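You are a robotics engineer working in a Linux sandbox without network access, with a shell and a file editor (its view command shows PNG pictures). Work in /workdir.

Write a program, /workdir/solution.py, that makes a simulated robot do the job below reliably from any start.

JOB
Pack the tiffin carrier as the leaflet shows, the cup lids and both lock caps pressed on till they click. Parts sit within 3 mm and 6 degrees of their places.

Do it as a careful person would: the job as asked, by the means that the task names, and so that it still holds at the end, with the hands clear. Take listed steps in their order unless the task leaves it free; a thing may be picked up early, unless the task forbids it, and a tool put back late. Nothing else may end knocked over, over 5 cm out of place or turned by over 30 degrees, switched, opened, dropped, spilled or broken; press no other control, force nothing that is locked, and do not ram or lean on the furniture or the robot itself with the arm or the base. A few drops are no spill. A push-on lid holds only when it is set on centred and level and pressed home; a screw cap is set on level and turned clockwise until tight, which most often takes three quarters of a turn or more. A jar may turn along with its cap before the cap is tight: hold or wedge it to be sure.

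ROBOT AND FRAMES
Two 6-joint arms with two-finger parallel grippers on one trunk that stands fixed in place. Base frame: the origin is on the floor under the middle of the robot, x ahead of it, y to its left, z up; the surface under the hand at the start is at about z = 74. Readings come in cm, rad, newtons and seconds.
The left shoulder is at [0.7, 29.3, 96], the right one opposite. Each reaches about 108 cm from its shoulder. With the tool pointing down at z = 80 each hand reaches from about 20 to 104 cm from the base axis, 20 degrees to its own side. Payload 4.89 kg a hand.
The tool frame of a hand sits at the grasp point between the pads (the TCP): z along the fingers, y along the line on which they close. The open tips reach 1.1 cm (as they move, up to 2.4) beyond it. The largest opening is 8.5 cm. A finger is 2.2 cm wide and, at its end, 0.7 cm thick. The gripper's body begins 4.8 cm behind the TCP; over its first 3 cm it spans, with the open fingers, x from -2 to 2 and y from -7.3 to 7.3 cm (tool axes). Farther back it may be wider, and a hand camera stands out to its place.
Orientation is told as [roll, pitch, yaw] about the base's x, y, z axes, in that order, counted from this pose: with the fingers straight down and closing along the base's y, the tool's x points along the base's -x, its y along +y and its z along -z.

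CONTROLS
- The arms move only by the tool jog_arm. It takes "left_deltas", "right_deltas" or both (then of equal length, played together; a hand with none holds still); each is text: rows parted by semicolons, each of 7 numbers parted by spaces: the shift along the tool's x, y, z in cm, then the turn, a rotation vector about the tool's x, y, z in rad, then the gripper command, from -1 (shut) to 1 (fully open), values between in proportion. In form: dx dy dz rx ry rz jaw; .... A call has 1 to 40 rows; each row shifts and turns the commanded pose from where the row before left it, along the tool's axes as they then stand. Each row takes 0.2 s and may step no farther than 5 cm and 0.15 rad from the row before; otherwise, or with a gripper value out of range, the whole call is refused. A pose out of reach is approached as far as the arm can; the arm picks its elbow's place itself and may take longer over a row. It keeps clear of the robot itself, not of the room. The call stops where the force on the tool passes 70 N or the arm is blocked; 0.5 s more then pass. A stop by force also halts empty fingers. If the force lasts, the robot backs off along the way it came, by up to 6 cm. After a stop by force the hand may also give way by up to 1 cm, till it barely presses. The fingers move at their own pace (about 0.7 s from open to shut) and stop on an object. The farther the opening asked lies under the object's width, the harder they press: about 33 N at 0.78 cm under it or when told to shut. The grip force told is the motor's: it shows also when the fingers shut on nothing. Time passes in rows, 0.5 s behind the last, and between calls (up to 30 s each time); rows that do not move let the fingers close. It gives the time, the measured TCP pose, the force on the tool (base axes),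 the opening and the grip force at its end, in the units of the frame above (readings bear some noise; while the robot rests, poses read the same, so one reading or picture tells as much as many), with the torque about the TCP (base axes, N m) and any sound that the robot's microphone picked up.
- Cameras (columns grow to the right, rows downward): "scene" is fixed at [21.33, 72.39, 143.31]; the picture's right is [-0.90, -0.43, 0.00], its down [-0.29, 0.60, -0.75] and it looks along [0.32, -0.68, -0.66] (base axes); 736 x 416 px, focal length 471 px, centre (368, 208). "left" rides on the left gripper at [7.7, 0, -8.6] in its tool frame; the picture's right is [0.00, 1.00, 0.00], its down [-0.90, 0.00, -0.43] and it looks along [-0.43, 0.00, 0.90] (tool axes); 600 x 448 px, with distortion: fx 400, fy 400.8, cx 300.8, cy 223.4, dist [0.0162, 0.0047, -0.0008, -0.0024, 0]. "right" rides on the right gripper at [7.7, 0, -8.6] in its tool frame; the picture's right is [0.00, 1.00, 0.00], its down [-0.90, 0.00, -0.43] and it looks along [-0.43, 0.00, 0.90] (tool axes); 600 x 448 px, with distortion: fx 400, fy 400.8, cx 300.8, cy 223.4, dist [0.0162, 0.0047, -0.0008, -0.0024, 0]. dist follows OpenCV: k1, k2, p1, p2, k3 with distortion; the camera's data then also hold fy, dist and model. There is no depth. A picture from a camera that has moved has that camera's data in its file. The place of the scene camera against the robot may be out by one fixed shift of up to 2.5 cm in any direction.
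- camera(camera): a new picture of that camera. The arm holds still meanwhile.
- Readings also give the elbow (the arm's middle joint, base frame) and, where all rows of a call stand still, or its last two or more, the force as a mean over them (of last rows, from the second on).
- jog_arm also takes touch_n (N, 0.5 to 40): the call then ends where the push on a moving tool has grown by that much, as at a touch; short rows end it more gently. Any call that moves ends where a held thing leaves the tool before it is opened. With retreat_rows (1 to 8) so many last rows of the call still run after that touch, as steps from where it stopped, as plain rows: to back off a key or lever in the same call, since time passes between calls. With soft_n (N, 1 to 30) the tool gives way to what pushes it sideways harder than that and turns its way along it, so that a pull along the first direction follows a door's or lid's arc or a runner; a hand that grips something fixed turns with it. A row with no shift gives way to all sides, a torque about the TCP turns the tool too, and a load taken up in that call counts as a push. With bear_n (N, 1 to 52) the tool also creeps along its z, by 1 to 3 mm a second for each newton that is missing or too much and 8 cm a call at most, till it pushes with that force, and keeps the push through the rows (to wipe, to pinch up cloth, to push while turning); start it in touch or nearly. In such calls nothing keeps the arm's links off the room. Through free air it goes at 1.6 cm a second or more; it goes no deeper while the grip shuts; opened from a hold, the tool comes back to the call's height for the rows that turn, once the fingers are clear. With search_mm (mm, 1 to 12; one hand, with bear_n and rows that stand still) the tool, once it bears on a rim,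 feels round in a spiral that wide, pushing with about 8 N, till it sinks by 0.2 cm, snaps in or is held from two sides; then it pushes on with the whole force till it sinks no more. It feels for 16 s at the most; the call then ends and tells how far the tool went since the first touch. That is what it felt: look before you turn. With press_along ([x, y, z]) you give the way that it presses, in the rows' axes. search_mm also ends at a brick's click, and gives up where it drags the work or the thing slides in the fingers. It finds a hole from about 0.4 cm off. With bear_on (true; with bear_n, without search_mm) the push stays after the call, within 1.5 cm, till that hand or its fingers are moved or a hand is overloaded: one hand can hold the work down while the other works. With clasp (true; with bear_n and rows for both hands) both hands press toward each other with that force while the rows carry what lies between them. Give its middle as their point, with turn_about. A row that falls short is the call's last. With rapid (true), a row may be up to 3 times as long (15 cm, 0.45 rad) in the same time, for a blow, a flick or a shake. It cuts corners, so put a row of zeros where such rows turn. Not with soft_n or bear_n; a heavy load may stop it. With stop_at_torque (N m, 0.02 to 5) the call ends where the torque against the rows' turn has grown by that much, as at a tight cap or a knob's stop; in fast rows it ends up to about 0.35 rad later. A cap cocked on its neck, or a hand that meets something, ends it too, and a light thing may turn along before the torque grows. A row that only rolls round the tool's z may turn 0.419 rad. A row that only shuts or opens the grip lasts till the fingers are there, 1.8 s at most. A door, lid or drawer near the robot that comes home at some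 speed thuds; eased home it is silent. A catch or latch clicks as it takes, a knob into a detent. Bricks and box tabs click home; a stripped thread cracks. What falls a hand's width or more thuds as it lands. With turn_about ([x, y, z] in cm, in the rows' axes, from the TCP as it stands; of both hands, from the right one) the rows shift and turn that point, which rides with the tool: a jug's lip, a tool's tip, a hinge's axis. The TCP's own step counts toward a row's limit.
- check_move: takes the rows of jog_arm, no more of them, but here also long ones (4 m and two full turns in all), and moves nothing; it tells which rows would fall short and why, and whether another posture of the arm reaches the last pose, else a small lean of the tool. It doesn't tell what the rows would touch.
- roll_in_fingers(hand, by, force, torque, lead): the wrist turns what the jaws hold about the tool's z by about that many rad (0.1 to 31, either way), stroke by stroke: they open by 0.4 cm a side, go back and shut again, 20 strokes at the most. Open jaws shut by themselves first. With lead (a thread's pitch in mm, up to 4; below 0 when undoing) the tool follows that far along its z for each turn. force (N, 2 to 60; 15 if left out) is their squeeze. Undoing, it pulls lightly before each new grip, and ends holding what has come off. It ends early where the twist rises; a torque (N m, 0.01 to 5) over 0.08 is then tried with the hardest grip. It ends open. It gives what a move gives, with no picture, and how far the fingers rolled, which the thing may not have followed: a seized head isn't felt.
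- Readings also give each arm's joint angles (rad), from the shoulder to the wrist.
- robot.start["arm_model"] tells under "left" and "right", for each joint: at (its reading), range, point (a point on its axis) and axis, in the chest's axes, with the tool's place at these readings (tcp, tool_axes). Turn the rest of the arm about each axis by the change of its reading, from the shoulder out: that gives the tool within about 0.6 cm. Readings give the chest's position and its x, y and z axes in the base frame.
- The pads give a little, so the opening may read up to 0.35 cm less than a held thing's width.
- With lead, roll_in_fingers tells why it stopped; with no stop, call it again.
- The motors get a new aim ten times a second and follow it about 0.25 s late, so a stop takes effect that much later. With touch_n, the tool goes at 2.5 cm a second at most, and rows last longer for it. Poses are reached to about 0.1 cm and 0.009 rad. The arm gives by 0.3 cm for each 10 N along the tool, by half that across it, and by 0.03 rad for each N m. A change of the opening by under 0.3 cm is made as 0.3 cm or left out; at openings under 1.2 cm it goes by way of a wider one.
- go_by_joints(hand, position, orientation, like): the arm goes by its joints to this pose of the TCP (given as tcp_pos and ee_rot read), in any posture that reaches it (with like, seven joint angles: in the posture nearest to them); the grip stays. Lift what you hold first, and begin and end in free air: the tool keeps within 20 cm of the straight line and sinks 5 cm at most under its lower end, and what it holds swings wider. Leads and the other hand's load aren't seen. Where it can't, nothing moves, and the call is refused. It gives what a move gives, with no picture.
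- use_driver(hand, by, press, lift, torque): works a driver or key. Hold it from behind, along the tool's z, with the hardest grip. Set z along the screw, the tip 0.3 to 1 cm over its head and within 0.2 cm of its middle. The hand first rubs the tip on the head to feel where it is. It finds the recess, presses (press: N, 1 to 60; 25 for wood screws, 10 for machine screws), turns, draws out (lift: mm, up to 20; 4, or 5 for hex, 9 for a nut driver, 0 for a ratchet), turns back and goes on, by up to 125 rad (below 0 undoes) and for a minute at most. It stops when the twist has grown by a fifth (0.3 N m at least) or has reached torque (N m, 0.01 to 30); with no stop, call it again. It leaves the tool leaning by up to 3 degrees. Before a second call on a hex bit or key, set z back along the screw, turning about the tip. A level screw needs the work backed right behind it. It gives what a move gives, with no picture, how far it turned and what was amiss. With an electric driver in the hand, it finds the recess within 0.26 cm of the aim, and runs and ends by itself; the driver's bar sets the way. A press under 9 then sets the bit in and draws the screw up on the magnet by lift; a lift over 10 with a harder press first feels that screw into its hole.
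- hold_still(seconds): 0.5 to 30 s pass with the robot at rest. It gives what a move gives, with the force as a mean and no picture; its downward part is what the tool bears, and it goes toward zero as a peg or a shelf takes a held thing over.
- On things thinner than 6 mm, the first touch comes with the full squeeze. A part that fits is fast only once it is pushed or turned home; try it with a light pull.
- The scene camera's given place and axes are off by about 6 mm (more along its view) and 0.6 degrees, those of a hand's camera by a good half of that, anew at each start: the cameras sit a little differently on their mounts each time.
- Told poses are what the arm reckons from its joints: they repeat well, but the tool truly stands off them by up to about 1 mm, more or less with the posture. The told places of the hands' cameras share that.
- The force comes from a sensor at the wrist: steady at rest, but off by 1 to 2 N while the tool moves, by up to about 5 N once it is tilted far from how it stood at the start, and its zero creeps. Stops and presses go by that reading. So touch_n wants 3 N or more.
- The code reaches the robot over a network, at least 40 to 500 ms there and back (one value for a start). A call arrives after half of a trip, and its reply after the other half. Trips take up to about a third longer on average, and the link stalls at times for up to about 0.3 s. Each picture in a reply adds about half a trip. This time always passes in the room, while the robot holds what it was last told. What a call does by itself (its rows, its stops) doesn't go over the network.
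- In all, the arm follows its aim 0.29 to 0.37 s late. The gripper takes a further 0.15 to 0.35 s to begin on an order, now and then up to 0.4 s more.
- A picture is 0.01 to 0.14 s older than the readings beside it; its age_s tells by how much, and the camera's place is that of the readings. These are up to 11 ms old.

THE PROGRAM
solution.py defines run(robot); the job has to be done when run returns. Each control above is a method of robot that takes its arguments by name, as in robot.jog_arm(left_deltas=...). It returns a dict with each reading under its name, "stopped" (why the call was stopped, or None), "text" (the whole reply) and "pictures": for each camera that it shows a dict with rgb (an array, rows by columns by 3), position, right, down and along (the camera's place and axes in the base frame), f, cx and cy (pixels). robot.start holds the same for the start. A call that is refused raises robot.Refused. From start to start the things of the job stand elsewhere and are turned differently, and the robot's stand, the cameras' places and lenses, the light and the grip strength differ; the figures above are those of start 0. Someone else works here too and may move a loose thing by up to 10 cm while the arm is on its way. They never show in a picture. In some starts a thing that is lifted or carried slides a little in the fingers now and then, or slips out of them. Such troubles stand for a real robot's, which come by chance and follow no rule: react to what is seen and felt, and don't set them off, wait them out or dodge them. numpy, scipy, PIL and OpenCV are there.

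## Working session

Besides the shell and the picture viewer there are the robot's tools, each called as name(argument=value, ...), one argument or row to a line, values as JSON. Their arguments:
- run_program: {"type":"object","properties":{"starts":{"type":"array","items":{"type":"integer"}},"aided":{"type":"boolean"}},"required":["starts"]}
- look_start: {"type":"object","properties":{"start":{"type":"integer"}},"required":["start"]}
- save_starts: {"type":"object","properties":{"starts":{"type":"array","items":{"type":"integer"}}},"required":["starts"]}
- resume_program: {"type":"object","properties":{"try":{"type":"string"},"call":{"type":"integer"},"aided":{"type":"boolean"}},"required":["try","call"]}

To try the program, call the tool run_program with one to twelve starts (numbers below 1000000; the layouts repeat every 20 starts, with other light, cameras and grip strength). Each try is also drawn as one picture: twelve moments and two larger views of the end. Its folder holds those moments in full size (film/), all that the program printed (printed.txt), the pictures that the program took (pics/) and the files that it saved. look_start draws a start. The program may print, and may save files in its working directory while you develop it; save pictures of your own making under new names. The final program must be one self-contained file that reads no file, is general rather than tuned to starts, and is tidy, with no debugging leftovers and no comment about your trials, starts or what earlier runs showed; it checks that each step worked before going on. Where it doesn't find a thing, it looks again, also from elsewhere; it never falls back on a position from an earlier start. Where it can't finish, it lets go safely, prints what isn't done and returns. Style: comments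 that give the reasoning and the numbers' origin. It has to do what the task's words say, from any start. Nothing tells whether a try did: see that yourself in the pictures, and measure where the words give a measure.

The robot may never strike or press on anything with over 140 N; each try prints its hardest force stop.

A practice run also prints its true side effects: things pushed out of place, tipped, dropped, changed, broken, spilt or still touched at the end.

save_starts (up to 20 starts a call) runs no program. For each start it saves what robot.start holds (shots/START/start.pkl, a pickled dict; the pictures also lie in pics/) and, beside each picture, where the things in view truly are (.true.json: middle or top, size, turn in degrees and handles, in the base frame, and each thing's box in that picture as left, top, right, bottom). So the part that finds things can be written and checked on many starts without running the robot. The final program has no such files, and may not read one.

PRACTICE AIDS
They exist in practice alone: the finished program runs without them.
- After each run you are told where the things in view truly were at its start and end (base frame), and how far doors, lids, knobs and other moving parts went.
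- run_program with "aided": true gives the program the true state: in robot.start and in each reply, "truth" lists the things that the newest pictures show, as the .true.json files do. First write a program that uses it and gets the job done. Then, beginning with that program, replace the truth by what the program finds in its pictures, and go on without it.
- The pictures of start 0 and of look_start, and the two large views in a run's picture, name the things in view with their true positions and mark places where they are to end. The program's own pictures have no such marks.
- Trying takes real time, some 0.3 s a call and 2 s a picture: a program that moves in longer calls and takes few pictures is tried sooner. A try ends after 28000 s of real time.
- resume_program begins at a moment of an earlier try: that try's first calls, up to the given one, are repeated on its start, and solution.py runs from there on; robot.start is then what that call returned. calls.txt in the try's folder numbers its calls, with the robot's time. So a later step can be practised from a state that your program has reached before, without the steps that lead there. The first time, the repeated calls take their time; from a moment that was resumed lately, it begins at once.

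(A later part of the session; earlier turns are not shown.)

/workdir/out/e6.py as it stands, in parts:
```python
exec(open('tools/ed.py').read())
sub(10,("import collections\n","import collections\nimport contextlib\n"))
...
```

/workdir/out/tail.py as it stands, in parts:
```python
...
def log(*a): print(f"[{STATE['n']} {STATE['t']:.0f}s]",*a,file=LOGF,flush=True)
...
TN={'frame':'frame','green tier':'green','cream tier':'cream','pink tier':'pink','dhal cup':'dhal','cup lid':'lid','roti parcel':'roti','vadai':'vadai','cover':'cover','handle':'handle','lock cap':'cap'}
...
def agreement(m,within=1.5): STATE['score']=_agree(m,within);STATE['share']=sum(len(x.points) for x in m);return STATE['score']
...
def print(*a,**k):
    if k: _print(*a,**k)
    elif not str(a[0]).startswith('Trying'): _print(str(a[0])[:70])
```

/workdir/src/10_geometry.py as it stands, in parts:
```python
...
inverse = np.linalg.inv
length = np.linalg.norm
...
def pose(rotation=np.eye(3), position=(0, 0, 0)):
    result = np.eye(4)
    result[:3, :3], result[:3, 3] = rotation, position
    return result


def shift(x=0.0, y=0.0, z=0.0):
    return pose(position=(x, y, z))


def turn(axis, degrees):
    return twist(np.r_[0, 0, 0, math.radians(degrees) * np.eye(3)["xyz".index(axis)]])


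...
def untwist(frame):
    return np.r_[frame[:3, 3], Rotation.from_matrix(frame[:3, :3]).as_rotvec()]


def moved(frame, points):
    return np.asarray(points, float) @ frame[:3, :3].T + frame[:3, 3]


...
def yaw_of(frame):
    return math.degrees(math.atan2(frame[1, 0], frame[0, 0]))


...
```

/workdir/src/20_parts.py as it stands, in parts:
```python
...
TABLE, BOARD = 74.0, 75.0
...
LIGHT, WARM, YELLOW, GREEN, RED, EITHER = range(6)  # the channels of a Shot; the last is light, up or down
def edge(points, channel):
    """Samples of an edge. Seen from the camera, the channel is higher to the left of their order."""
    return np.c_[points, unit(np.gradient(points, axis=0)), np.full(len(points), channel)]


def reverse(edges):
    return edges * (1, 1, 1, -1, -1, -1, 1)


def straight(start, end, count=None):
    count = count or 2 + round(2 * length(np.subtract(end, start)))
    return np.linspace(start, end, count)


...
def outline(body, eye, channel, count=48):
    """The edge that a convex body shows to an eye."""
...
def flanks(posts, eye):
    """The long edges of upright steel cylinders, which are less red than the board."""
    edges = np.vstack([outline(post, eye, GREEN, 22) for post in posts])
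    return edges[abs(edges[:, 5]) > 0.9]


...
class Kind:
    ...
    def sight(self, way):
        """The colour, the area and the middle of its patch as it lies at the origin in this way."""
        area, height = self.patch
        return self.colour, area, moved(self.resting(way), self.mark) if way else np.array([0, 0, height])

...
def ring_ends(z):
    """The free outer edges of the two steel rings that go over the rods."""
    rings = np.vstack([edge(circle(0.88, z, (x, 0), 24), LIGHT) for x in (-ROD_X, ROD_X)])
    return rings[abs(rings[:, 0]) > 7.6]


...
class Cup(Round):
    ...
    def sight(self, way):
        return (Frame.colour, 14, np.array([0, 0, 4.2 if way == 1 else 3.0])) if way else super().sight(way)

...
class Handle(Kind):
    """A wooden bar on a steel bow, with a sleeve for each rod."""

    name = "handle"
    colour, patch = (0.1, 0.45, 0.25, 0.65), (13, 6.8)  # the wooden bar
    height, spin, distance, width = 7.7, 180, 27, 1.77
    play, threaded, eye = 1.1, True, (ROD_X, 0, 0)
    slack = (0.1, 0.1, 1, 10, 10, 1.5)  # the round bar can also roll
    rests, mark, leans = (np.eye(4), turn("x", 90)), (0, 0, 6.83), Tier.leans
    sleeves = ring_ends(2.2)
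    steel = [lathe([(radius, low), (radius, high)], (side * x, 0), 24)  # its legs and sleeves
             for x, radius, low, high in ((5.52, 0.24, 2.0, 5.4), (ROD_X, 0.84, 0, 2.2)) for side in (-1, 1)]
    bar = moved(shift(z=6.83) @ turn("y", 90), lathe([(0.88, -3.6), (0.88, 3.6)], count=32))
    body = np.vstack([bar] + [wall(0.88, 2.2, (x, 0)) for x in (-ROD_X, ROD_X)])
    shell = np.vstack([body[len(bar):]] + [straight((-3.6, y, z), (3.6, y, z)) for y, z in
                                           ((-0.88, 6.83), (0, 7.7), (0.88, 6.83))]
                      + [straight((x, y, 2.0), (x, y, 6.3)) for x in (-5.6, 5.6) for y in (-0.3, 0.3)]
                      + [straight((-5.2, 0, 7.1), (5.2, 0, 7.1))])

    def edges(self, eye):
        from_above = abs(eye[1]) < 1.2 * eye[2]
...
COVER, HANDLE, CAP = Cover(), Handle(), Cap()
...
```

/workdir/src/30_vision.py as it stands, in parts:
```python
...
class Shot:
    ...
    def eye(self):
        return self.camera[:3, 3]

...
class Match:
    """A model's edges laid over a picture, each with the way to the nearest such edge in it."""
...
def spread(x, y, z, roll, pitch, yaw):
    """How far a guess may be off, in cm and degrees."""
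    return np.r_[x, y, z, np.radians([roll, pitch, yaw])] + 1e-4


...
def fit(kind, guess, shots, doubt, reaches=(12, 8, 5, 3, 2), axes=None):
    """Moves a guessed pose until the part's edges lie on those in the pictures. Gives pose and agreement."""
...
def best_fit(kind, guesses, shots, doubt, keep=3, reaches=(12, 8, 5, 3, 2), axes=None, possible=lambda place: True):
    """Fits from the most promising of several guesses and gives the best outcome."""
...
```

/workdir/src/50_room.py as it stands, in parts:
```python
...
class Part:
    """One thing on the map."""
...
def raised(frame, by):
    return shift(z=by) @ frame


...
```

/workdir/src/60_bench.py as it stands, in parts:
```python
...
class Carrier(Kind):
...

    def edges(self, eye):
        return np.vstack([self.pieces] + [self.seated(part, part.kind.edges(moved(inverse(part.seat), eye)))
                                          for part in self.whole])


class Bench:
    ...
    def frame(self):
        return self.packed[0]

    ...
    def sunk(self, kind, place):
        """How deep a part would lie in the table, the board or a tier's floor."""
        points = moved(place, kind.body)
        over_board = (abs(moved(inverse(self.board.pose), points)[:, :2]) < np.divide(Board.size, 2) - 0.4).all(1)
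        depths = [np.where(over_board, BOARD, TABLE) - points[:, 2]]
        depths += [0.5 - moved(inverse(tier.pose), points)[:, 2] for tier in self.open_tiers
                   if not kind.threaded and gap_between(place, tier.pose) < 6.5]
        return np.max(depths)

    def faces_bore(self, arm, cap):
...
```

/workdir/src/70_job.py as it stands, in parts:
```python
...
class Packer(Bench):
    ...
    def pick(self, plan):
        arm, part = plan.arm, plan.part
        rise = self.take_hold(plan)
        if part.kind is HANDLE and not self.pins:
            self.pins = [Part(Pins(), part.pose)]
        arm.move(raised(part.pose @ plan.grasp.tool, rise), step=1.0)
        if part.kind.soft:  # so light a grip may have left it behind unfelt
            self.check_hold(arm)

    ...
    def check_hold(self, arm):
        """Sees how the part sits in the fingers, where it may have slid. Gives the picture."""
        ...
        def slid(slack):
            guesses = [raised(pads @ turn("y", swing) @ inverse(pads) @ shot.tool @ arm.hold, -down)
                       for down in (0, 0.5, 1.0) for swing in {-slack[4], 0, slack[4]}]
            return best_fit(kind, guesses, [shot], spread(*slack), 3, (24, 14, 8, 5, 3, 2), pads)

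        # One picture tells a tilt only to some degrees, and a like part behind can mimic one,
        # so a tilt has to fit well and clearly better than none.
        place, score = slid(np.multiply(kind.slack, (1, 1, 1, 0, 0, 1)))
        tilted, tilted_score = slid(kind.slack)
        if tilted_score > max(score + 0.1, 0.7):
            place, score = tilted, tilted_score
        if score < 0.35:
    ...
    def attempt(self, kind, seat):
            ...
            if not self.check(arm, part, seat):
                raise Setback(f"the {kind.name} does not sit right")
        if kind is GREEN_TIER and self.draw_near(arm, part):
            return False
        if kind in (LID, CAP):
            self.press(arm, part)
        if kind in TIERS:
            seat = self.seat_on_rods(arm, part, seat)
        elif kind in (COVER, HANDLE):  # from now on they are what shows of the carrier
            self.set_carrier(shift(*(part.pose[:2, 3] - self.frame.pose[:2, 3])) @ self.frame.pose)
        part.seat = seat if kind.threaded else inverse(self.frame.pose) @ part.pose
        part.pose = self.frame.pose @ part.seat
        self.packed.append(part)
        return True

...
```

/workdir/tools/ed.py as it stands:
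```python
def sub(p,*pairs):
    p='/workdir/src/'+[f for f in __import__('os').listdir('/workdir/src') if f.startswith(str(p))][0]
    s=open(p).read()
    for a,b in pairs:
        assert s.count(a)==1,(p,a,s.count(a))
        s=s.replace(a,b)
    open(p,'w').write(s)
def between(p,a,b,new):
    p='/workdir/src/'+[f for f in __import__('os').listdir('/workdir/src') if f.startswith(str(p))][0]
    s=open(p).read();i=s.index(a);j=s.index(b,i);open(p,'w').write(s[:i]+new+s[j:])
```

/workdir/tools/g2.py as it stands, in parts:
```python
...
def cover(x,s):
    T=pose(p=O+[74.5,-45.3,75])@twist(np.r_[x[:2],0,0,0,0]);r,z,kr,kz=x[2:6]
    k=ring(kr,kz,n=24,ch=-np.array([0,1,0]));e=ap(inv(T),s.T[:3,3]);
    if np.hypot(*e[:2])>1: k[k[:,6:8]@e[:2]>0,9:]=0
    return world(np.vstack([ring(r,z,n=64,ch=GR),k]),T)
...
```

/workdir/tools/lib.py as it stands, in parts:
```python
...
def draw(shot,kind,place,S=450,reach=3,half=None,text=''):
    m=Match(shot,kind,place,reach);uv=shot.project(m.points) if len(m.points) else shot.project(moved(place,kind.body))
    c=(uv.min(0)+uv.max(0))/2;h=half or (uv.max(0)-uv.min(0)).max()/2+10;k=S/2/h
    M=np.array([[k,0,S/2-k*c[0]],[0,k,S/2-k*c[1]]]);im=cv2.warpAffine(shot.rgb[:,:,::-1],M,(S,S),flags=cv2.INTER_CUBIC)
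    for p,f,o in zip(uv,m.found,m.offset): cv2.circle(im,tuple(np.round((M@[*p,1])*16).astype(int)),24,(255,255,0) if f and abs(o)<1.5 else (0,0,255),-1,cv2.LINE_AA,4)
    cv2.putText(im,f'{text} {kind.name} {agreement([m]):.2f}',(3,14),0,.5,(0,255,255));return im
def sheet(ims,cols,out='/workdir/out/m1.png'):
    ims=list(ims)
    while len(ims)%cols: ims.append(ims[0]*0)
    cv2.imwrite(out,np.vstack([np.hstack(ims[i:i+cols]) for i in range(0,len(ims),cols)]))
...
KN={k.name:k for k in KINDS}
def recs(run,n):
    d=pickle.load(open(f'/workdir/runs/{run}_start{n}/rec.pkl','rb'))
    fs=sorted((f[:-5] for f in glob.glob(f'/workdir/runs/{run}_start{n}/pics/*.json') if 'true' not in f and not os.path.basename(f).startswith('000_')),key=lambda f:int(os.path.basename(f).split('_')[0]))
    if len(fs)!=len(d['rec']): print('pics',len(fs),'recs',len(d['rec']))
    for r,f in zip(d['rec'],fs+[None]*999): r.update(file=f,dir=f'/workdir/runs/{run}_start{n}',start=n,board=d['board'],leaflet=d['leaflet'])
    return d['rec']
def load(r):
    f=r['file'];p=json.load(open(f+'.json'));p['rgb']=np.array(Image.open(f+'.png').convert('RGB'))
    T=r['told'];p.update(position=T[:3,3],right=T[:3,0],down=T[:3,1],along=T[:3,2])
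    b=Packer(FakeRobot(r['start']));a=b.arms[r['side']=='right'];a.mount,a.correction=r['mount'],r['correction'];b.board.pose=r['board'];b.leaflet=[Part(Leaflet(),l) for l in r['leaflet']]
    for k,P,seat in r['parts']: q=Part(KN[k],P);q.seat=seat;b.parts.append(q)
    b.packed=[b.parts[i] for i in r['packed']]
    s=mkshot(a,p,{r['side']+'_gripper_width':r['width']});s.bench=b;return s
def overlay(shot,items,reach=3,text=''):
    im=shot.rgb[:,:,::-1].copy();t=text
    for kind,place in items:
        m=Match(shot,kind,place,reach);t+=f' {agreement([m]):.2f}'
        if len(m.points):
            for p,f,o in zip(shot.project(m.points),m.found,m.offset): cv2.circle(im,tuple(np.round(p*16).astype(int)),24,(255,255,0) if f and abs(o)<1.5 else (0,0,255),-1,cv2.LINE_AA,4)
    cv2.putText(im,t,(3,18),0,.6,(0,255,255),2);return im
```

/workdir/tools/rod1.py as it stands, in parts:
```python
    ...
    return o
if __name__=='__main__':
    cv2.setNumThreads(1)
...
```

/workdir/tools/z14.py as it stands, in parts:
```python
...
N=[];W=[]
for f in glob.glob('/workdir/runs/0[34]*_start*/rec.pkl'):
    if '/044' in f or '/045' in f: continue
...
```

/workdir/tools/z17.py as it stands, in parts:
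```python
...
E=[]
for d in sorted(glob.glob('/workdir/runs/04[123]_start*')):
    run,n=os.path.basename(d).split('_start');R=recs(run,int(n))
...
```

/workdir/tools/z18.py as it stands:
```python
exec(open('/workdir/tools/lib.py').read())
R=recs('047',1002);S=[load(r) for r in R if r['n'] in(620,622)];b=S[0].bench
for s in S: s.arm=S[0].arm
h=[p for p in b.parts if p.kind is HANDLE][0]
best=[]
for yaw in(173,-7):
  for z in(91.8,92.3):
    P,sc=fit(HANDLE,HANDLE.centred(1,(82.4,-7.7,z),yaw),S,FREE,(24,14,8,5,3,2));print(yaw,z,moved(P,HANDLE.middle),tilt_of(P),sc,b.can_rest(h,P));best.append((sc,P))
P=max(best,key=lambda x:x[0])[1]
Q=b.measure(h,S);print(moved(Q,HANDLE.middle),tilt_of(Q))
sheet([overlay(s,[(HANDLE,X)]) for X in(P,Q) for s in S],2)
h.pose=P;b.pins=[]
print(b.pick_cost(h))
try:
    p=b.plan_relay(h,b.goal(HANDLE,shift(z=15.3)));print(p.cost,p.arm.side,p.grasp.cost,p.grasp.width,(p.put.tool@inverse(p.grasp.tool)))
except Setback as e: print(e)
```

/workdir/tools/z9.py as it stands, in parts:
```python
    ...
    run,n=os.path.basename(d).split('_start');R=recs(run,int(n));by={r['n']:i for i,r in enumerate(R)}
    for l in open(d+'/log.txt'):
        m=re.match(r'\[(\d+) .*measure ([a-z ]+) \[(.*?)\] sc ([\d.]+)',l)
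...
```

View /workdir/out/m1.png

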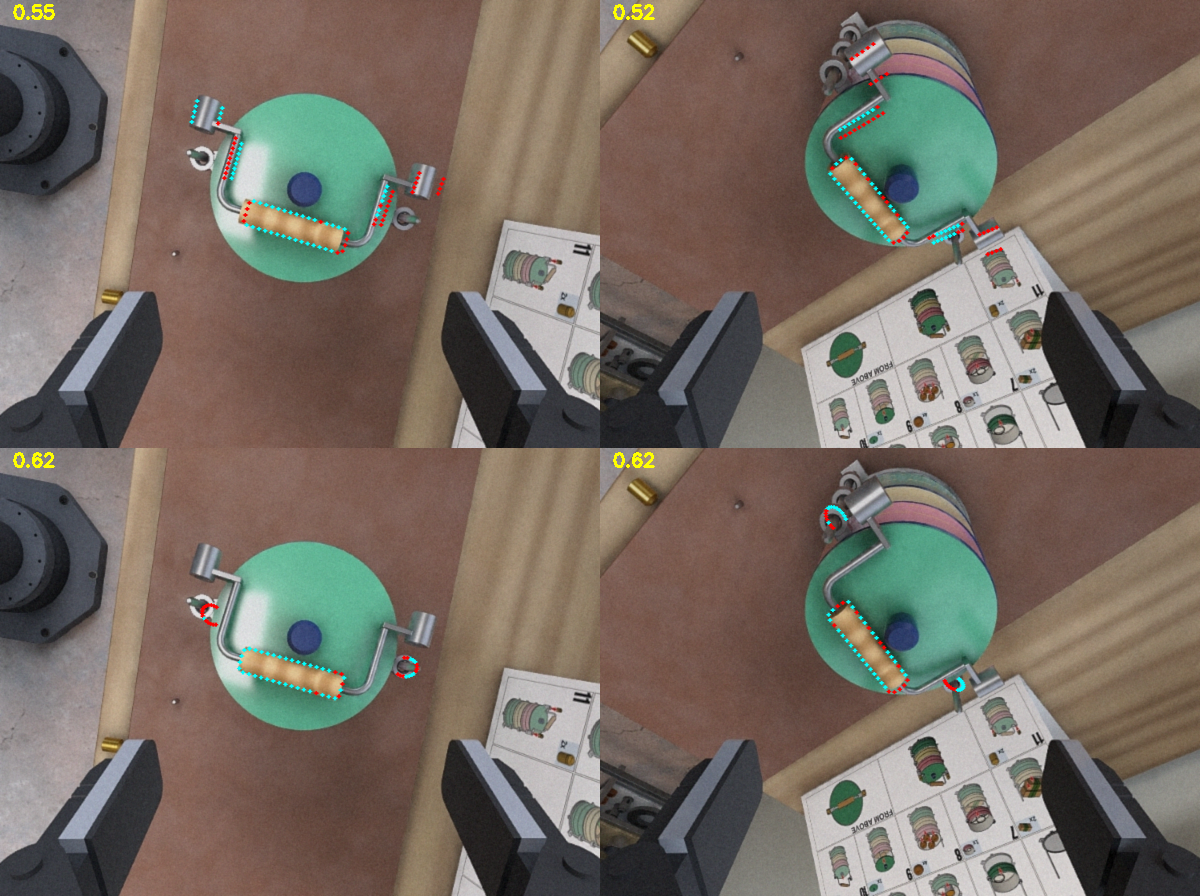

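```bash
cd /workdir && export OMP_NUM_THREADS=1 && cp -r src bak/src_047 && cat > /tmp/e1.py <<'E'
exec(open('tools/ed.py').read())
sub(20,('''    def edges(self, eye):
        from_above = abs(eye[1]) < 1.2 * eye[2]
        return np.vstack([outline(self.bar, eye, YELLOW, 40), self.sleeves if from_above else flanks(self.steel, eye)])
''','''    def edges(self, eye, on_cover=False):
        if abs(eye[1]) > 1.2 * eye[2]:  # from the side; the steel is greener than the board, but less so than the cover
            legs = flanks(self.steel[:2], eye)
            steel = np.vstack([reverse(legs) if on_cover else legs, flanks(self.steel[2:], eye)])
        else:  # in the fingers, a strap may be all that shows how the bar has rolled
            steel = np.vstack([self.sleeves, self.straps]) if length(eye - self.mark) < 17 else self.sleeves
            x, y, _ = (steel[:, :3] + (eye - steel[:, :3]) * (6.83 - steel[:, 2:3]) / (eye[2] - steel[:, 2:3])).T
            steel = steel[(abs(x) > 4.4) | (abs(y) > 1)]  # the others are behind the bar
        return np.vstack([outline(self.bar, eye, YELLOW, 40), steel])

    def edges_at(self, place, eye, in_tier):
        return self.edges(moved(inverse(place), eye), on_cover=place[2, 3] > BOARD + 14)
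'''),('''    sleeves = ring_ends(2.2)
    steel =''','''    sleeves = ring_ends(2.2)
    straps = np.vstack([edge(straight((5.4 * side, y, 2.1), (7.1 * side, y, 2.1), 8), EITHER)
                        for side in (-1, 1) for y in (-0.6, 0.6)])
    steel ='''))
sub(60,('''        """How deep a part would lie in the table, the board or a tier's floor."""''','''        """How deep a part would lie in the table, the board, a tier's floor or the packed cover."""'''),
('''        return np.max(depths)
''','''        for cover in (part for part in self.packed if part.kind is COVER):
            local = moved(inverse(cover.pose) @ place, kind.shell)
            depths.append(0.9 - local[length(local[:, :2], axis=1) < 6.4, 2])
        return np.concatenate(depths).max()
'''))
sub(70,('''            return best_fit(kind, guesses, [shot], spread(*slack), 3, (24, 14, 8, 5, 3, 2), pads)

        # One picture tells a tilt only to some degrees, and a like part behind can mimic one,
        # so a tilt has to fit well and clearly better than none.
        place, score = slid(np.multiply(kind.slack, (1, 1, 1, 0, 0, 1)))
        tilted, tilted_score = slid(kind.slack)
        if tilted_score > max(score + 0.1, 0.7):
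''','''            place, score = best_fit(kind, guesses, [shot], spread(*slack), 3, (24, 14, 8, 5, 3, 2), pads)
            return place, score, score * len(Match(shot, kind, place, 3).points)

        # One picture tells a tilt only to some degrees, and a like part behind can mimic one, so a tilt
        # has to fit well and clearly better than none, and not just by turning edges out of sight.
        place, score, borne_out = slid(np.multiply(kind.slack, (1, 1, 1, 0, 0, 1)))
        tilted, tilted_score, tilted_borne_out = slid(kind.slack)
        if tilted_score > max(score + 0.1, 0.7) and tilted_borne_out > 1.05 * borne_out:
'''),('''        elif kind in (COVER, HANDLE):  # from now on they are what shows of the carrier
''','''        elif kind is COVER:  # on its tier it may sit 3 mm off the rods' middle
            seat = shift(*moved(inverse(self.frame.pose), part.pose[:3, 3])[:2]) @ seat
        elif kind is HANDLE:  # from now on it is what shows of the rods
'''))
E
python /tmp/e1.py; cat > tools/z19.py <<'E'
exec(open('/workdir/tools/lib.py').read())
R=recs('047',1002);ims=[]
for r in R:
    if r['n'] in(603,611):
        s=load(r)
        if r['n']==603: H=r['hold']
        ims.append(draw(s,HANDLE,s.tool@H,S=600))
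for run,n in(('047',1000),('047',1009),('047',1007),('043',316)):
    r=[r for r in recs(run,n) if r['load']=='handle'][-1];s=load(r);ims.append(draw(s,HANDLE,s.tool@r['hold'],S=600))
sheet(ims,3)
E
python tools/z19.py; cp out/m1.png out/m2.png; python tools/z18.py
```

```text
173 91.8 [82.36 -9.05 92.41] 81.74199164650949 0.23800908267240897 True
173 92.3 [82.3  -9.11 92.5 ] 88.50344436745029 0.29709590173666367 True
-7 91.8 [82.45 -7.75 92.49] 84.53700816729383 0.8192539872478057 True
-7 92.3 [82.45 -7.75 92.49] 84.53756465600138 0.8196121417818305 True
[82.44 -7.78 92.48] 89.99994991678676
7.663739125019499
10.214952598200451 right 4.0 0.5 [[ 1.    0.   -0.   73.89]
 [ 0.    0.   -1.   16.66]
 [-0.    1.    0.   75.88]
 [ 0.    0.    0.    1.  ]]
```

View /workdir/out/m2.png

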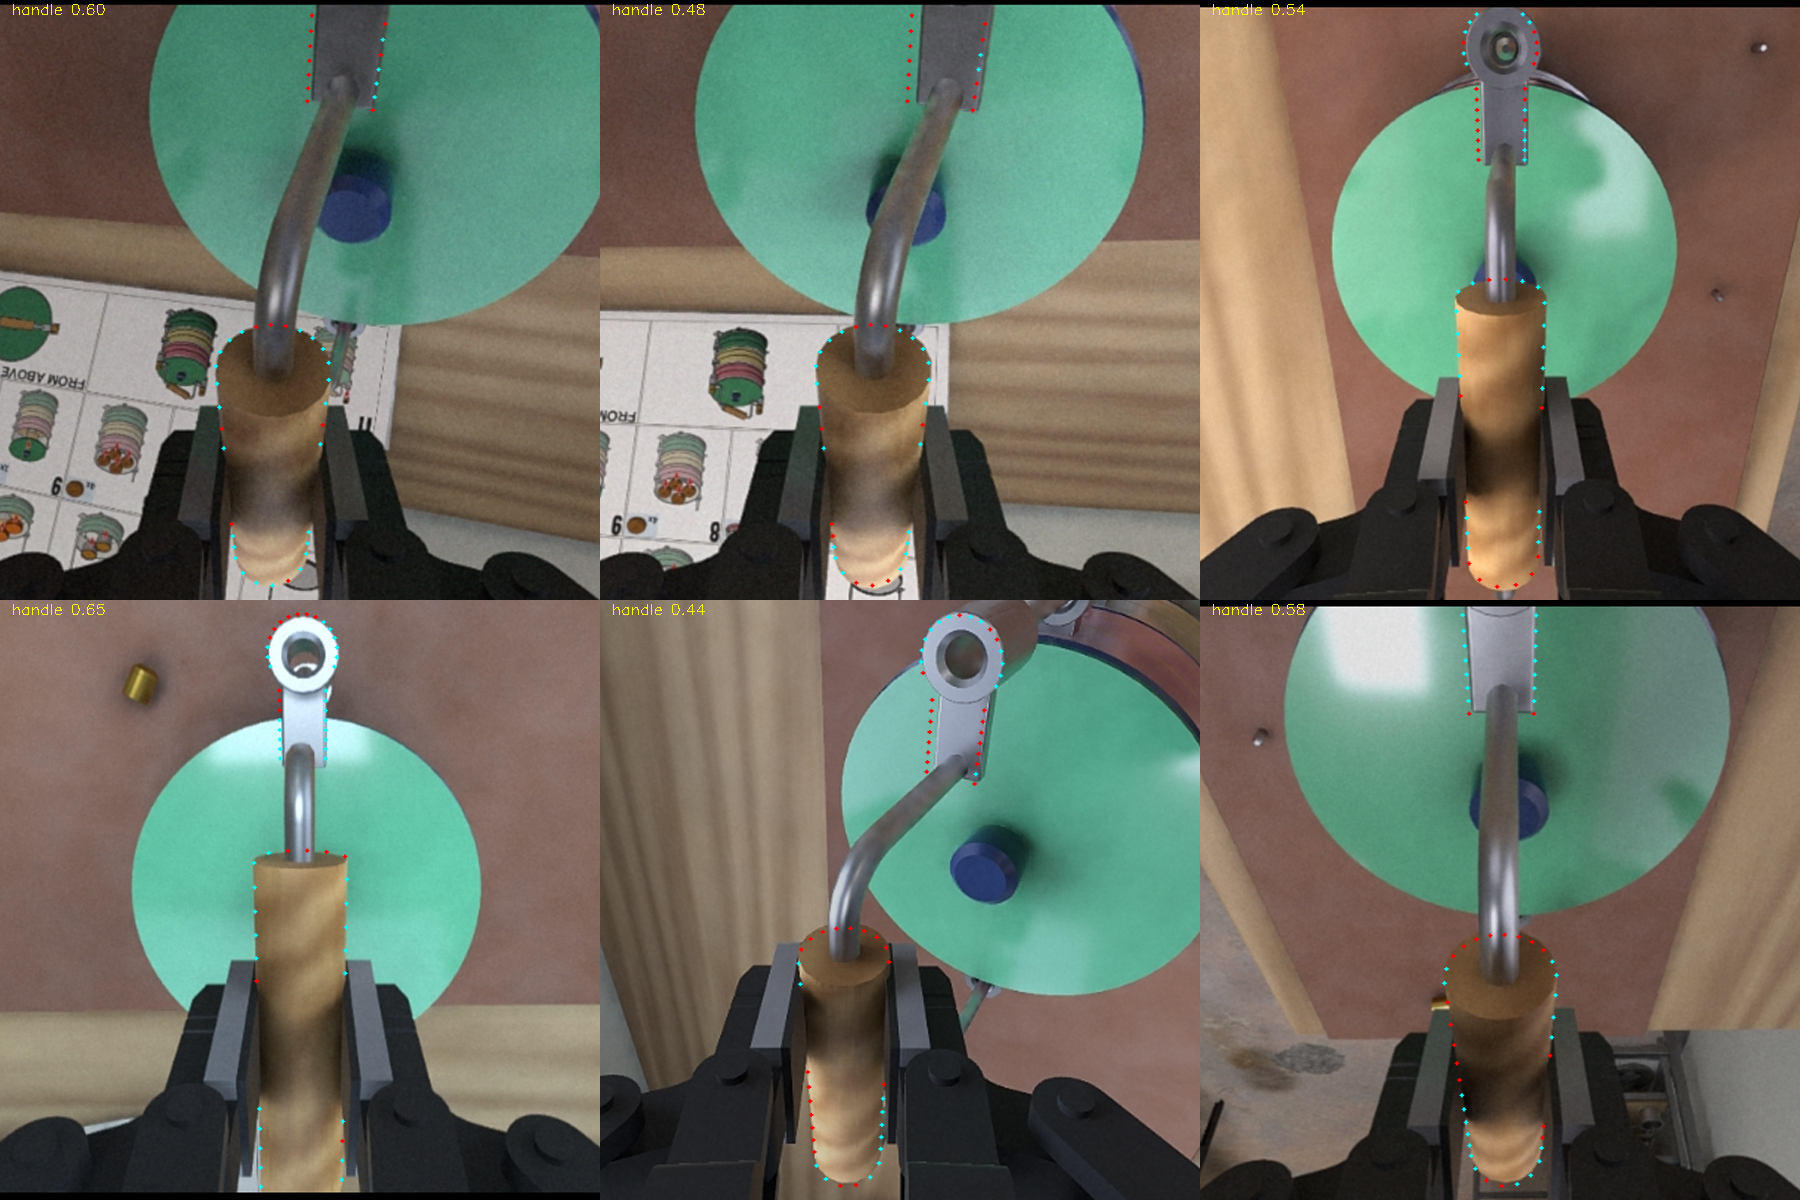

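```bash
cd /workdir && export OMP_NUM_THREADS=1 && sed -i 's/for side in (-1, 1) for y in (-0.6, 0.6)\])/for side in (-1, 1) for y in (-0.56, 0.56)])/' src/20_parts.py && cat > tools/z20.py <<'E'
exec(open('/workdir/tools/lib.py').read())
def replay(r,hold):
    s=load(r);b=s.bench;a=s.arm;k=KN[r['load']];a.load=Part(k,None);a.hold=hold;a.width=r['width']+0.02;a.shoot=lambda:s;a.holds=lambda k:True
    try: b.check_hold(a)
    except Setback: return None,0
    s.load=None
    return a.hold,agreement([Match(s,k,s.tool@a.hold,3)])
sl=np.array([(-8,0,0),(8,0,0)])
def off(A,B): return length((moved(inverse(A)@B,sl)-sl)[:,:2],axis=1).max() if B is not None else 9
if __name__=='__main__':
  out=[]
  for d in sorted(glob.glob('/workdir/runs/04[1237]_start*')):
    run,n=os.path.basename(d).split('_start');R=[r for r in recs(run,int(n)) if r['load']=='handle' and r['where'][-1]=='check_hold']
    if not R: continue
    r=R[0]
    try: H,sc=replay(r,r['hold'])
    except Exception as e: print(d,repr(e));continue
    e=[off(H,replay(r,r['hold']@shift(z=6.83)@turn('x',a)@shift(z=-6.83))[0]) for a in(2,-4,8)]
    out.append([int(n),sc,off(r['hold'],H),*e])
  out=np.array(out);print(len(out));print('score',np.sort(out[:,1])[:8],np.median(out[:,1]))
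  for j,nm in((2,'nominal'),(3,'2'),(4,'-4'),(5,'8')): o=np.argsort(-out[:,j])[:8];print(nm,'med %.2f'%np.median(out[:,j]),out[o,j],out[o,0].astype(int))
E
time python tools/z20.py
```

```text
47
score [0.62 0.62 0.65 0.68 0.68 0.69 0.69 0.69] 0.7840367732473011
nominal med 0.07 [0.2  0.19 0.17 0.17 0.15 0.13 0.12 0.12] [ 295  298 1003  277  276  294  304  269]
2 med 0.16 [0.62 0.47 0.45 0.41 0.4  0.39 0.37 0.37] [ 298 1009  306  317  316  308 1000  310]
-4 med 0.12 [0.64 0.61 0.58 0.32 0.3  0.29 0.28 0.25] [1007  304  298  292  306 1000  277  264]
8 med 0.95 [9.   1.61 1.61 1.58 1.27 1.07 1.03 1.03] [1010 1001  294 1007  298  276  292  261]
real	0m14.160s
user	0m13.871s
sys	0m0.156s
```

```bash
cd /workdir && export OMP_NUM_THREADS=1 && grep -n "slack" src/20_parts.py && cat > /tmp/e1.py <<'E'
exec(open('tools/ed.py').read())
sub(70,('''            guesses = [raised(pads @ turn("y", swing) @ inverse(pads) @ shot.tool @ arm.hold, -down)
                       for down in (0, 0.5, 1.0) for swing in {-slack[4], 0, slack[4]}]
''','''            guesses = [raised(pads @ turn("y", swing) @ turn("x", roll) @ inverse(pads) @ shot.tool @ arm.hold, -down)
                       for down in (0, 0.5, 1.0) for swing in {-slack[4], 0, slack[4]}
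                       for roll in (range(-12, 13, 3) if kind is HANDLE else [0])]
'''),('(1, 1, 1, 0, 0, 1)))','(1, 1, 1, kind is HANDLE, 0, 1)))'))
E
python /tmp/e1.py; time python tools/z20.py
```

```text
96:    slack = (0.02, 0.05, 1, 1, 10, 1)
197:    slack = (0.15, 0.1, 1, 2, 10, 3)  # the pads align its wall, so sliding along them only turns it
239:    slack = (0.02, 0.05, 1, 0, 0, 1)
362:    slack = (0.02, 0.05, 1, 0, 0, 0)  # its outline hardly tells a tilt, and it settles flat by itself
396:    slack = (0.1, 0.1, 1, 10, 10, 1.5)  # the round bar can also roll
47
score [0.61 0.63 0.7  0.7  0.7  0.71 0.72 0.73] 0.7868931717510136
nominal med 0.10 [0.29 0.25 0.24 0.22 0.2  0.2  0.18 0.17] [1007  292  306 1000  295  264  264 1003]
2 med 0.00 [0.31 0.04 0.03 0.02 0.01 0.01 0.01 0.01] [ 298  309 1003 1007  293  266  280  262]
-4 med 0.01 [0.13 0.13 0.12 0.07 0.05 0.03 0.03 0.02] [ 298  264  306  317  261 1009 1004  294]
8 med 0.01 [0.4  0.07 0.07 0.06 0.05 0.05 0.04 0.04] [ 298  262  308  309 1007 1000  293  264]
real	0m30.269s
user	0m30.110s
sys	0m0.152s
```

```bash
cd /workdir && export OMP_NUM_THREADS=1 && cat > tools/z21.py <<'E'
exec(open('/workdir/tools/z20.py').read().split("if __name__")[0])
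D=[]
for d in sorted(glob.glob('/workdir/runs/04[1237]_start*')):
    run,n=os.path.basename(d).split('_start');R=[r for r in recs(run,int(n)) if r['load']=='handle' and r['where'][-1]=='check_hold']
    if R: D.append((n,R[0],load(R[0])))
rows=[]
for n,r,s in D:
    # fit without the straps, then read the straps' offsets
    keep=Handle.straps;Handle.straps=keep[:0]
    P,sc=fit(HANDLE,s.tool@r['hold'],[s],spread(.1,.1,.3,0,0,1.5),(8,5,3,2));Handle.straps=keep
    eye=moved(inverse(P),s.eye);m=Match(s,HANDLE,P,8);L=moved(inverse(P),m.points);o=[]
    for y in(-.56,.56):
        k=(abs(L[:,1]-y)<.01)&(abs(L[:,2]-2.1)<.01)&m.found&(L[:,0]*eye[0]>0)
        o.append(np.median(m.offset[k]/(m.pull[k]@P[:3,1])) if k.sum()>2 else np.nan)
    rows.append([int(n),eye[1]/(eye[2]-2.1),abs(eye[0]),*o,np.mean(o),(o[1]-o[0])/2+.56])
rows=np.array(rows);print(rows[np.argsort(rows[:,1])][abs(rows[np.argsort(rows[:,1])][:,1])>.1]);f=abs(rows[:,1])<.1
print(np.nanmedian(rows[f],0),np.nanstd(rows[f],0))
E
python tools/z21.py
```

```text
[[ 304.     -0.17   11.99   -0.1    -0.06   -0.08    0.58]
 [ 264.     -0.12   13.4    -0.01   -0.06   -0.04    0.53]
 [1004.     -0.12   12.65   -0.01   -0.02   -0.02    0.55]
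 [ 264.     -0.12   13.36   -0.02   -0.07   -0.05    0.54]
 [1002.      0.13   10.93   -0.01    0.05    0.02    0.59]
 [ 302.      0.14   10.84    0.11    0.05    0.08    0.53]
 [ 262.      0.14   10.9     0.05   -0.01    0.02    0.53]
 [ 262.      0.15   10.94    0.06   -0.      0.03    0.53]
 [1007.      0.38   11.61    0.12    0.1     0.11    0.55]]
[298.5    0.     7.64   0.01   0.01   0.     0.56] [305.73   0.01   1.26   0.05   0.05   0.04   0.02]
```

```bash
cd /workdir && export OMP_NUM_THREADS=1 && sed -i 's/straight((5.4 \* side, y, 2.1), (7.1 \* side, y, 2.1), 8)/straight((5.4 * side, y, 1.8), (7.1 * side, y, 1.8), 8)/' src/20_parts.py && cat >> tools/z20.py <<'E'
E
python tools/z20.py; cat > tools/z22.py <<'E'
exec(open('/workdir/tools/z20.py').read().split("if __name__")[0])
# fitted and nominal hold against the truth (aided runs): tilt, and the middle across the bar
for d in sorted(glob.glob('/workdir/runs/04[123]_start*')):
    run,n=os.path.basename(d).split('_start');R=[r for r in recs(run,int(n)) if r['load']=='handle' and r['where'][-1]=='check_hold']
    if not R: continue
    r=R[0];H,sc=replay(r,r['hold']);s=load(r);t=[x for x in r['truth'] if 'handle' in x['name']][0]
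    v=untwist(inverse(r['hold'])@H)
    if off(r['hold'],H)>.12: print(n,'d',v[:3],np.degrees(v[3:]),'true tilt',t['tilt'],'yaw err nominal %.1f fit %.1f'%tuple((yaw_of(s.tool@X)-t['yaw']+45)%90-45 for X in(r['hold'],H)),[np.round((moved(inverse(s.tool@X),t['centre'])-HANDLE.middle)[:2],2) for X in(r['hold'],H)])
E
python tools/z22.py
```

```text
47
score [0.57 0.68 0.7  0.71 0.73 0.73 0.74 0.74] 0.7925875503254675
nominal med 0.09 [0.26 0.24 0.24 0.21 0.21 0.18 0.16 0.15] [1003  306  292  298 1000  295  269 1009]
2 med 0.00 [0.13 0.03 0.03 0.02 0.01 0.01 0.01 0.01] [ 304  298 1009  266  317  264  307  302]
-4 med 0.01 [0.13 0.12 0.1  0.07 0.05 0.05 0.04 0.04] [ 306  264  298 1004  317  262  261  292]
8 med 0.01 [0.13 0.08 0.04 0.04 0.03 0.03 0.03 0.03] [ 304  308 1000  264  317  293 1010 1007]
264 d [-0.05 -0.12  0.08] [-0.92  0.   -0.04] true tilt 1 yaw err nominal 0.5 fit 0.5 [array([0.03, 0.03]), array([0.08, 0.1 ])]
269 d [ 0.07  0.07 -0.13] [ 0.21 -0.    0.55] true tilt 1 yaw err nominal -0.5 fit 0.0 [array([ 0.05, -0.03]), array([-0.01, -0.08])]
276 d [-0.05 -0.06  0.1 ] [-0.69  0.    0.49] true tilt 0 yaw err nominal 0.0 fit 0.5 [array([ 0.17, -0.05]), array([ 0.23, -0.03])]
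277 d [ 0.05 -0.05 -0.02] [-0.72  0.    0.57] true tilt 0 yaw err nominal -0.3 fit 0.2 [array([0.04, 0.04]), array([-0.01,  0.05])]
292 d [ 0.03  0.18 -0.08] [1.55 0.01 0.37] true tilt 1 yaw err nominal 0.5 fit 0.9 [array([0.1 , 0.04]), array([ 0.07, -0.04])]
294 d [-0.08 -0.08 -0.  ] [-0.66 -0.01  0.21] true tilt 1 yaw err nominal -0.1 fit 0.2 [array([-0.16, -0.08]), array([-0.07, -0.05])]
295 d [-0.01  0.14 -0.08] [ 1.4  -0.    0.33] true tilt 1 yaw err nominal -0.3 fit 0.0 [array([0.06, 0.19]), array([0.06, 0.14])]
298 d [-0.03  0.12  0.07] [ 0.87 -0.02  0.69] true tilt 1 yaw err nominal 0.2 fit 0.9 [array([-0.08,  0.07]), array([-0.05,  0.01])]
306 d [ 0.07  0.15 -0.01] [ 1.07 -0.    0.57] true tilt 0 yaw err nominal 0.5 fit 1.1 [array([0.11, 0.11]), array([0.04, 0.03])]
309 d [ 0.05  0.11 -0.09] [0.85 0.   0.01] true tilt 1 yaw err nominal 0.0 fit 0.0 [array([0.05, 0.03]), array([-0.  , -0.02])]
316 d [-0.07  0.08 -0.03] [0.62 0.01 0.26] true tilt 0 yaw err nominal -0.5 fit -0.2 [array([0.02, 0.07]), array([0.09, 0.03])]
```

```bash
cd /workdir && export OMP_NUM_THREADS=1 && sed -i 's/slack = (0.1, 0.1, 1, 10, 10, 1.5)  # the round bar can also roll/slack = (0.1, 0.1, 1, 10, 10, 0.7)  # the round bar can also roll/' src/20_parts.py && cat > tools/z23.py <<'E'
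exec(open('/workdir/tools/z20.py').read().split("if __name__")[0])
import re
for d in sorted(glob.glob('/workdir/runs/0[34]*_start*')):
    run,n=os.path.basename(d).split('_start');N={}
    if not os.path.exists(d+'/rec.pkl') or not os.path.exists(d+'/log.txt'): continue
    for l in open(d+'/log.txt'):
        m=re.match(r'\[(\d+) \d+s\]\s+hold \[[^\]]*\]\[([^\]]*)\]',l)
        if m:
            a=np.array(m[2].split(),float)
            if length(a[:2])>2: N[int(m[1])]=a
    if not N or not glob.glob(d+'/pics/*.png'): continue
    for r in recs(run,int(n)):
        if r['n'] in N and r['load'] and r['file']:
            try: H,sc=replay(r,r['hold'])
            except Exception as e: continue
            t=[x['tilt'] for x in r['truth'] if TN[r['load']] in x['name'] and length(x['centre']-(r['told']@inverse(r['mount']))[:3,3])<9]
            print(run,n,r['load'],'was',N[r['n']],'now',None if H is None else np.degrees(untwist(H@inverse(r['hold']))[3:]).round(1),'%.2f'%sc,t)
E
python tools/z23.py 2>&1 | grep -v "^pics" | tail -40
```

```text
032 200 green tier was [-0.  -2.9  0.1] now [-0.  -2.9  0.1] 0.86 [4]
032 200 green tier was [-0.3 -2.1 -0.2] now [-0.3 -2.1 -0.2] 0.76 [2]
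032 207 lock cap was [-0.4 17.   0.1] now [-0.4 17.   0.1] 0.91 []
032 207 lock cap was [ 0.   4.1 -0.1] now [ 0.   4.1 -0.1] 0.89 []
033 214 lock cap was [ 0.   5.7 -0.1] now [-0.  0. -0.] 0.78 []
033 215 lock cap was [-0.1  5.6 -0.2] now [-0.1  5.6 -0.2] 0.89 []
033 218 handle was [ 0.7 19.4 -0.3] now None 0.00 [11]
034 218 lock cap was [-0.1  2.4 -0. ] now [-0.1  0.  -0.1] 0.84 []
034 220 lock cap was [-0.   7.7 -0. ] now [-0.   7.7 -0. ] 0.85 []
034 222 lock cap was [-0.2  5.7 -0.1] now [-0.2  5.7 -0.1] 0.85 []
034 222 lock cap was [-0.1  2.5  0.1] now [-0.1 -0.  -0.1] 0.87 []
034 226 lock cap was [-0.1  5.3 -0. ] now [-0.1  5.3 -0. ] 0.92 []
034 229 lock cap was [-0.   4.6 -0.1] now [-0.   4.6 -0.1] 0.92 []
035 223 lock cap was [-0.1 -3.5 -0.1] now [-0.1 -3.5 -0.1] 0.95 []
035 223 lock cap was [-0.1  6.  -0. ] now [-0.1  6.  -0. ] 0.88 []
035 232 lock cap was [ 0.  10.1  0. ] now [ 0.  10.2  0. ] 0.82 []
035 233 lock cap was [0.  3.4 0. ] now [0.  3.4 0. ] 0.87 []
041 264 lock cap was [ 0.4 17.5 -0. ] now [ 0.4 17.5 -0. ] 0.89 []
041 267 lock cap was [0.1 4.9 0.1] now [0.1 4.9 0.1] 0.96 []
041 268 lock cap was [-0.2  4.9 -0. ] now [-0.2  4.9 -0. ] 0.90 [0]
041 270 lock cap was [ 0.2  9.5 -0.1] now [ 0.2  9.5 -0.1] 0.79 []
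041 277 roti parcel was [ 1.4 -3.9 -1.1] now [ 1.4 -3.9 -1.1] 0.77 [6]
042 277 pink tier was [-2.4  0.1 -3.6] now [-2.4  0.1 -3.6] 0.88 [0]
042 280 lock cap was [-0.1  4.  -0.1] now [-0.1  4.  -0.1] 0.93 []
042 291 lock cap was [0.2 3.5 0. ] now [0.2 3.5 0. ] 0.80 [7]
042 293 lock cap was [ 0.1 -3.3  0.1] now [ 0.1 -3.3  0.1] 0.91 []
042 299 lock cap was [-0.   3.4  0.1] now [-0.   3.4  0.1] 0.79 []
043 301 lock cap was [-0.   6.9 -0.1] now [-0.   6.9 -0.1] 0.85 []
043 303 cream tier was [ 2.1 -0.   4.7] now [ 2.1 -0.   4.7] 0.81 [0]
043 303 lock cap was [-0.1  4.4 -0. ] now [-0.1  4.4 -0. ] 0.88 []
043 304 lock cap was [-0.1  5.5 -0.1] now [-0.1  5.5 -0.1] 0.84 []
043 317 pink tier was [-2.3 -0.3 -3.6] now [-2.3 -0.3 -3.6] 0.79 [1]
047 1000 lock cap was [-0.1  5.4 -0.2] now [-0.1  5.4 -0.2] 0.94 []
047 1002 handle was [ 8.1 -0.9 -3.5] now [-0.9  0.   0.5] 0.77 []
047 1003 green tier was [ 2.4 -0.   5.3] now [ 2.4 -0.   5.3] 0.56 []
047 1003 green tier was [-2.9 -7.4 -1.3] now [-2.9 -7.4 -1.3] 0.75 []
047 1006 lock cap was [ 0.1 -8.1  0.2] now [ 0.1 -8.2  0.2] 0.76 []
047 1007 lock cap was [-0.1  9.7  0. ] now [-0.1  9.6  0. ] 0.96 []
047 1008 lock cap was [0.1 8.9 0.1] now [0.1 8.9 0.1] 0.89 []
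047 1008 lock cap was [-0.1  6.6  0. ] now [-0.1  6.6  0. ] 0.91 []
```

```bash
cd /workdir && export OMP_NUM_THREADS=1 && cat tools/z9.py; cat runs/047_start1002/calls.txt | sed -n '586,600p;612,622p' | cut -c1-110; cat dev/intier.py | head -40; ls dev
```

```text
# regression: replay all measures of some runs with the present code
exec(open('/workdir/tools/lib.py').read())
import re
tot=0
for d in sorted(glob.glob('/workdir/runs/043_start*'))[int(sys.argv[1])::2]:
    run,n=os.path.basename(d).split('_start');R=recs(run,int(n));by={r['n']:i for i,r in enumerate(R)}
    for l in open(d+'/log.txt'):
        m=re.match(r'\[(\d+) .*measure ([a-z ]+) \[(.*?)\] sc ([\d.]+)',l)
        if not m: continue
        i=by[int(m[1])];shots=[load(R[i-1]),load(R[i])];b=shots[1].bench;mid=np.array(m[3].split(),float);k=KN[m[2]]
        q=min(b.loose(k),key=lambda p:length(p.middle-mid));p=b.measure(q,shots);tot+=1
        if p is None or length(moved(p,k.middle)-mid)>.06: print(n,m[1],m[2],mid,None if p is None else moved(p,k.middle),flush=True)
print(tot,'measures')
586 1590.2 s jog_arm
587 1590.3 s camera
588 1593.9 s jog_arm
589 1594.1 s camera
590 1601.1 s jog_arm
591 1601.2 s camera
592 1604.8 s jog_arm
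593 1604.9 s camera
594 1608.4 s jog_arm
595 1614.1 s jog_arm
596 1614.3 s camera
597 1615.8 s jog_arm
598 1620.6 s jog_arm
599 1622.4 s jog_arm
600 1625.3 s jog_arm
612 1652.0 s jog_arm
613 1655.0 s jog_arm
614 1659.5 s jog_arm
615 1661.7 s jog_arm
616 1663.5 s jog_arm
617 1665.8 s jog_arm
618 1667.8 s jog_arm
619 1675.4 s jog_arm
620 1675.5 s camera
621 1680.7 s jog_arm
622 1680.9 s camera

# ---- injected drops onto a tier's rim (after trace.py); KS and LAST are set before
INJ=dict(rng=None,seen=set())
_pick2=Packer.pick
def pick2(self,plan):
    rng=INJ['rng']=INJ['rng'] or np.random.default_rng(int(abs(self.arms[0].mount[0,3])*1e7+abs(self.arms[1].correction[0,3])*1e7)%1000000)
    _pick2(self,plan);arm=plan.arm;kind=plan.part.kind;key=len(self.packed)
    goal=plan.put.tool@inverse(plan.grasp.tool)
    if key in INJ['seen'] or kind.name not in KS or not self.in_carrier(kind,goal): return
    INJ['seen'].add(key)
    for _ in range(20):
        tier=self.top_tier if rng.random()<.7 else self.open_tiers[rng.integers(len(self.open_tiers))]
        a=rng.uniform(0,6.28);r=rng.uniform(4.3,6.0);spot=tier.pose[:3,3]+(r*np.cos(a),r*np.sin(a),5.2+rng.uniform(2,6))
        tool=shift(*(spot-goal[:3,3]))@plan.put.tool
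        if self.room(arm).gaps(tool[None])[0]>1 and reachable(arm.side,tool[None])[0] and self.route(arm,tool): break
    else: return
    self.travel(arm,tool);load=arm.load;arm.load=None;arm.grip(arm.width+1.2);arm.load=load
    log('=== DROP',kind.name,'over',tier.kind.name,moved(inverse(tier.pose),spot))
    raise Slipped(f'(test) {kind.name} dropped')
Packer.pick=pick2
STEPS_ALL=STEPS
_fill=Packer.fill
def fill2(self,kind,seat):
    if kind.name==LAST: raise Setback('(test ends)')
    _fill(self,kind,seat)
Packer.fill=fill2
wrap(Packer,"look_into_tiers",None,lambda s,r,x,y: log(' looked into tiers',[p.middle for p in s.loose(CUP)]))
_print=print
def print(*a,**k):
    if k: _print(*a,**k)
    elif not str(a[0]).startswith('Trying'): _print(str(a[0])[:70])
capx.py
drops.py
intier.py
looks.py
offs.py
probe_reach.py
slips.py
slips2.py
survey.py
trace.py
```

```bash
cd /workdir && export OMP_NUM_THREADS=1 && cat > /tmp/e1.py <<'E'
exec(open('tools/ed.py').read())
sub(70,('''            place, score = best_fit(kind, guesses, [shot], spread(*slack), 3, (24, 14, 8, 5, 3, 2), pads)
''','''            place, score = best_fit(kind, guesses, [shot], spread(*slack), max(3, len(guesses) // 3),
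                                    (24, 14, 8, 5, 3, 2), pads)
'''),('tilted_borne_out > 1.05 * borne_out','tilted_borne_out > borne_out'))
E
python /tmp/e1.py; (python tools/z23.py 2>&1 | grep -E "handle|033 214|034 218|034 222"; python tools/z20.py) & python tools/z9.py 0; wait
```

```text
033 214 lock cap was [ 0.   5.7 -0.1] now [-0.  0. -0.] 0.78 []
033 218 handle was [ 0.7 19.4 -0.3] now None 0.00 [11]
034 218 lock cap was [-0.1  2.4 -0. ] now [-0.1  0.  -0.1] 0.84 []
034 222 lock cap was [-0.2  5.7 -0.1] now [-0.2  5.7 -0.1] 0.85 []
034 222 lock cap was [-0.1  2.5  0.1] now [-0.1 -0.  -0.1] 0.87 []
047 1002 handle was [ 8.1 -0.9 -3.5] now [-0.9  0.   0.5] 0.77 []
208 measures
47
score [0.65 0.69 0.7  0.71 0.73 0.73 0.74 0.74] 0.8019636845615478
nominal med 0.09 [0.25 0.22 0.21 0.17 0.17 0.16 0.15 0.14] [1003  306 1000  292  295 1009  269  264]
2 med 0.00 [0.15 0.06 0.05 0.04 0.04 0.02 0.01 0.01] [1004  292  276  262  261  308  280  277]
-4 med 0.00 [0.11 0.06 0.03 0.02 0.02 0.02 0.02 0.01] [ 306 1004 1009  276  264  298  294  268]
8 med 0.01 [0.08 0.08 0.07 0.05 0.05 0.05 0.04 0.03] [ 292  264 1000  261  276  262 1004  299]
```

```bash
cd /workdir && export OMP_NUM_THREADS=1 && awk '/ATTEMPT handle/{f=1} /ATTEMPT lock/{f=0} f' runs/033_start218/log.txt | cut -c1-170 | head; cat > tools/z24.py <<'E'
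exec(open('/workdir/tools/z20.py').read().split("if __name__")[0])
ims=[]
r=[r for r in recs('033',218) if r['load']=='handle'][0];s=load(r)
t=[x for x in r['truth'] if 'handle' in x['name']][0];print(t)
ims.append(overlay(s,[(HANDLE,s.tool@r['hold'])]))
_bf=best_fit
def best_fit(*a,**k):
    p,sc=_bf(*a,**k);ims.append(overlay(s,[(a[0],p)]));print(sc,np.degrees(untwist(inverse(s.tool@r['hold'])@p)[3:]));return p,sc
replay(r,r['hold'])
import re
n=[int(m[1]) for l in open('runs/033_start214/log.txt') if (m:=re.match(r'\[(\d+) .*hold .* 5\.7 ',l))][0]
r=[r for r in recs('033',214) if r['n']==n][0];s=load(r);ims.append(overlay(s,[(CAP,s.tool@r['hold'])]));replay(r,r['hold'])
sheet(ims,3)
E
python tools/z24.py
```

```text
[484 1178s] ATTEMPT handle [ 0.   0.  15.3]
[489 1195s]   measure handle [59.5  10.49 78.78] sc 0.90 tilt 0 err[-0.   -0.01 -0.02] tilt 0/0 dyaw -0.0
[489 1195s]   plan_relay
[489 1195s]  carry right cost 16.8 g16.0 pick 0.2/2.80 put 0.6/2.80 lean 45,45 to [63.8  -5.86 75.  ]
[497 1227s]   picked w 0.6 gf 30.3
[497 1227s]   put_down
[500 1238s]   hold [ 0.   -0.01 -0.31][ 0.7 19.4 -0.3] sc 0.76 was err[-0.28 -0.27  0.03] tilt 0/11 dyaw 2.2 now err[-0.27 -0.49  0.24] tilt 19/11 dyaw 2.0
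[502 1245s]    jog {'touch_n': 4.0} stopped in row 10 (right hand): the force on the tool changed by as much as was asked; the None tcp [69.52, -7.83, 80.78] F [0.3, 2.1,
[502 1245s]    left 1.50
[505 1250s] ATTEMPT handle [ 0.   0.  15.3]
{'name': 'tiffin handle', 'centre': [64.2, -5.6, 83.9], 'size': [17.8, 1.8, 7.7], 'yaw': -2.0, 'tilt': 11, 'foot_top_z': [79.9, 87.9]}
0.32052403911116956 [0.   0.44 0.  ]
0.5898061484480857 [28.2  -0.45 -3.29]
0.7767765541260231 [ 0.  0. -0.]
0.8727953044580876 [0.07 5.74 0.08]
```

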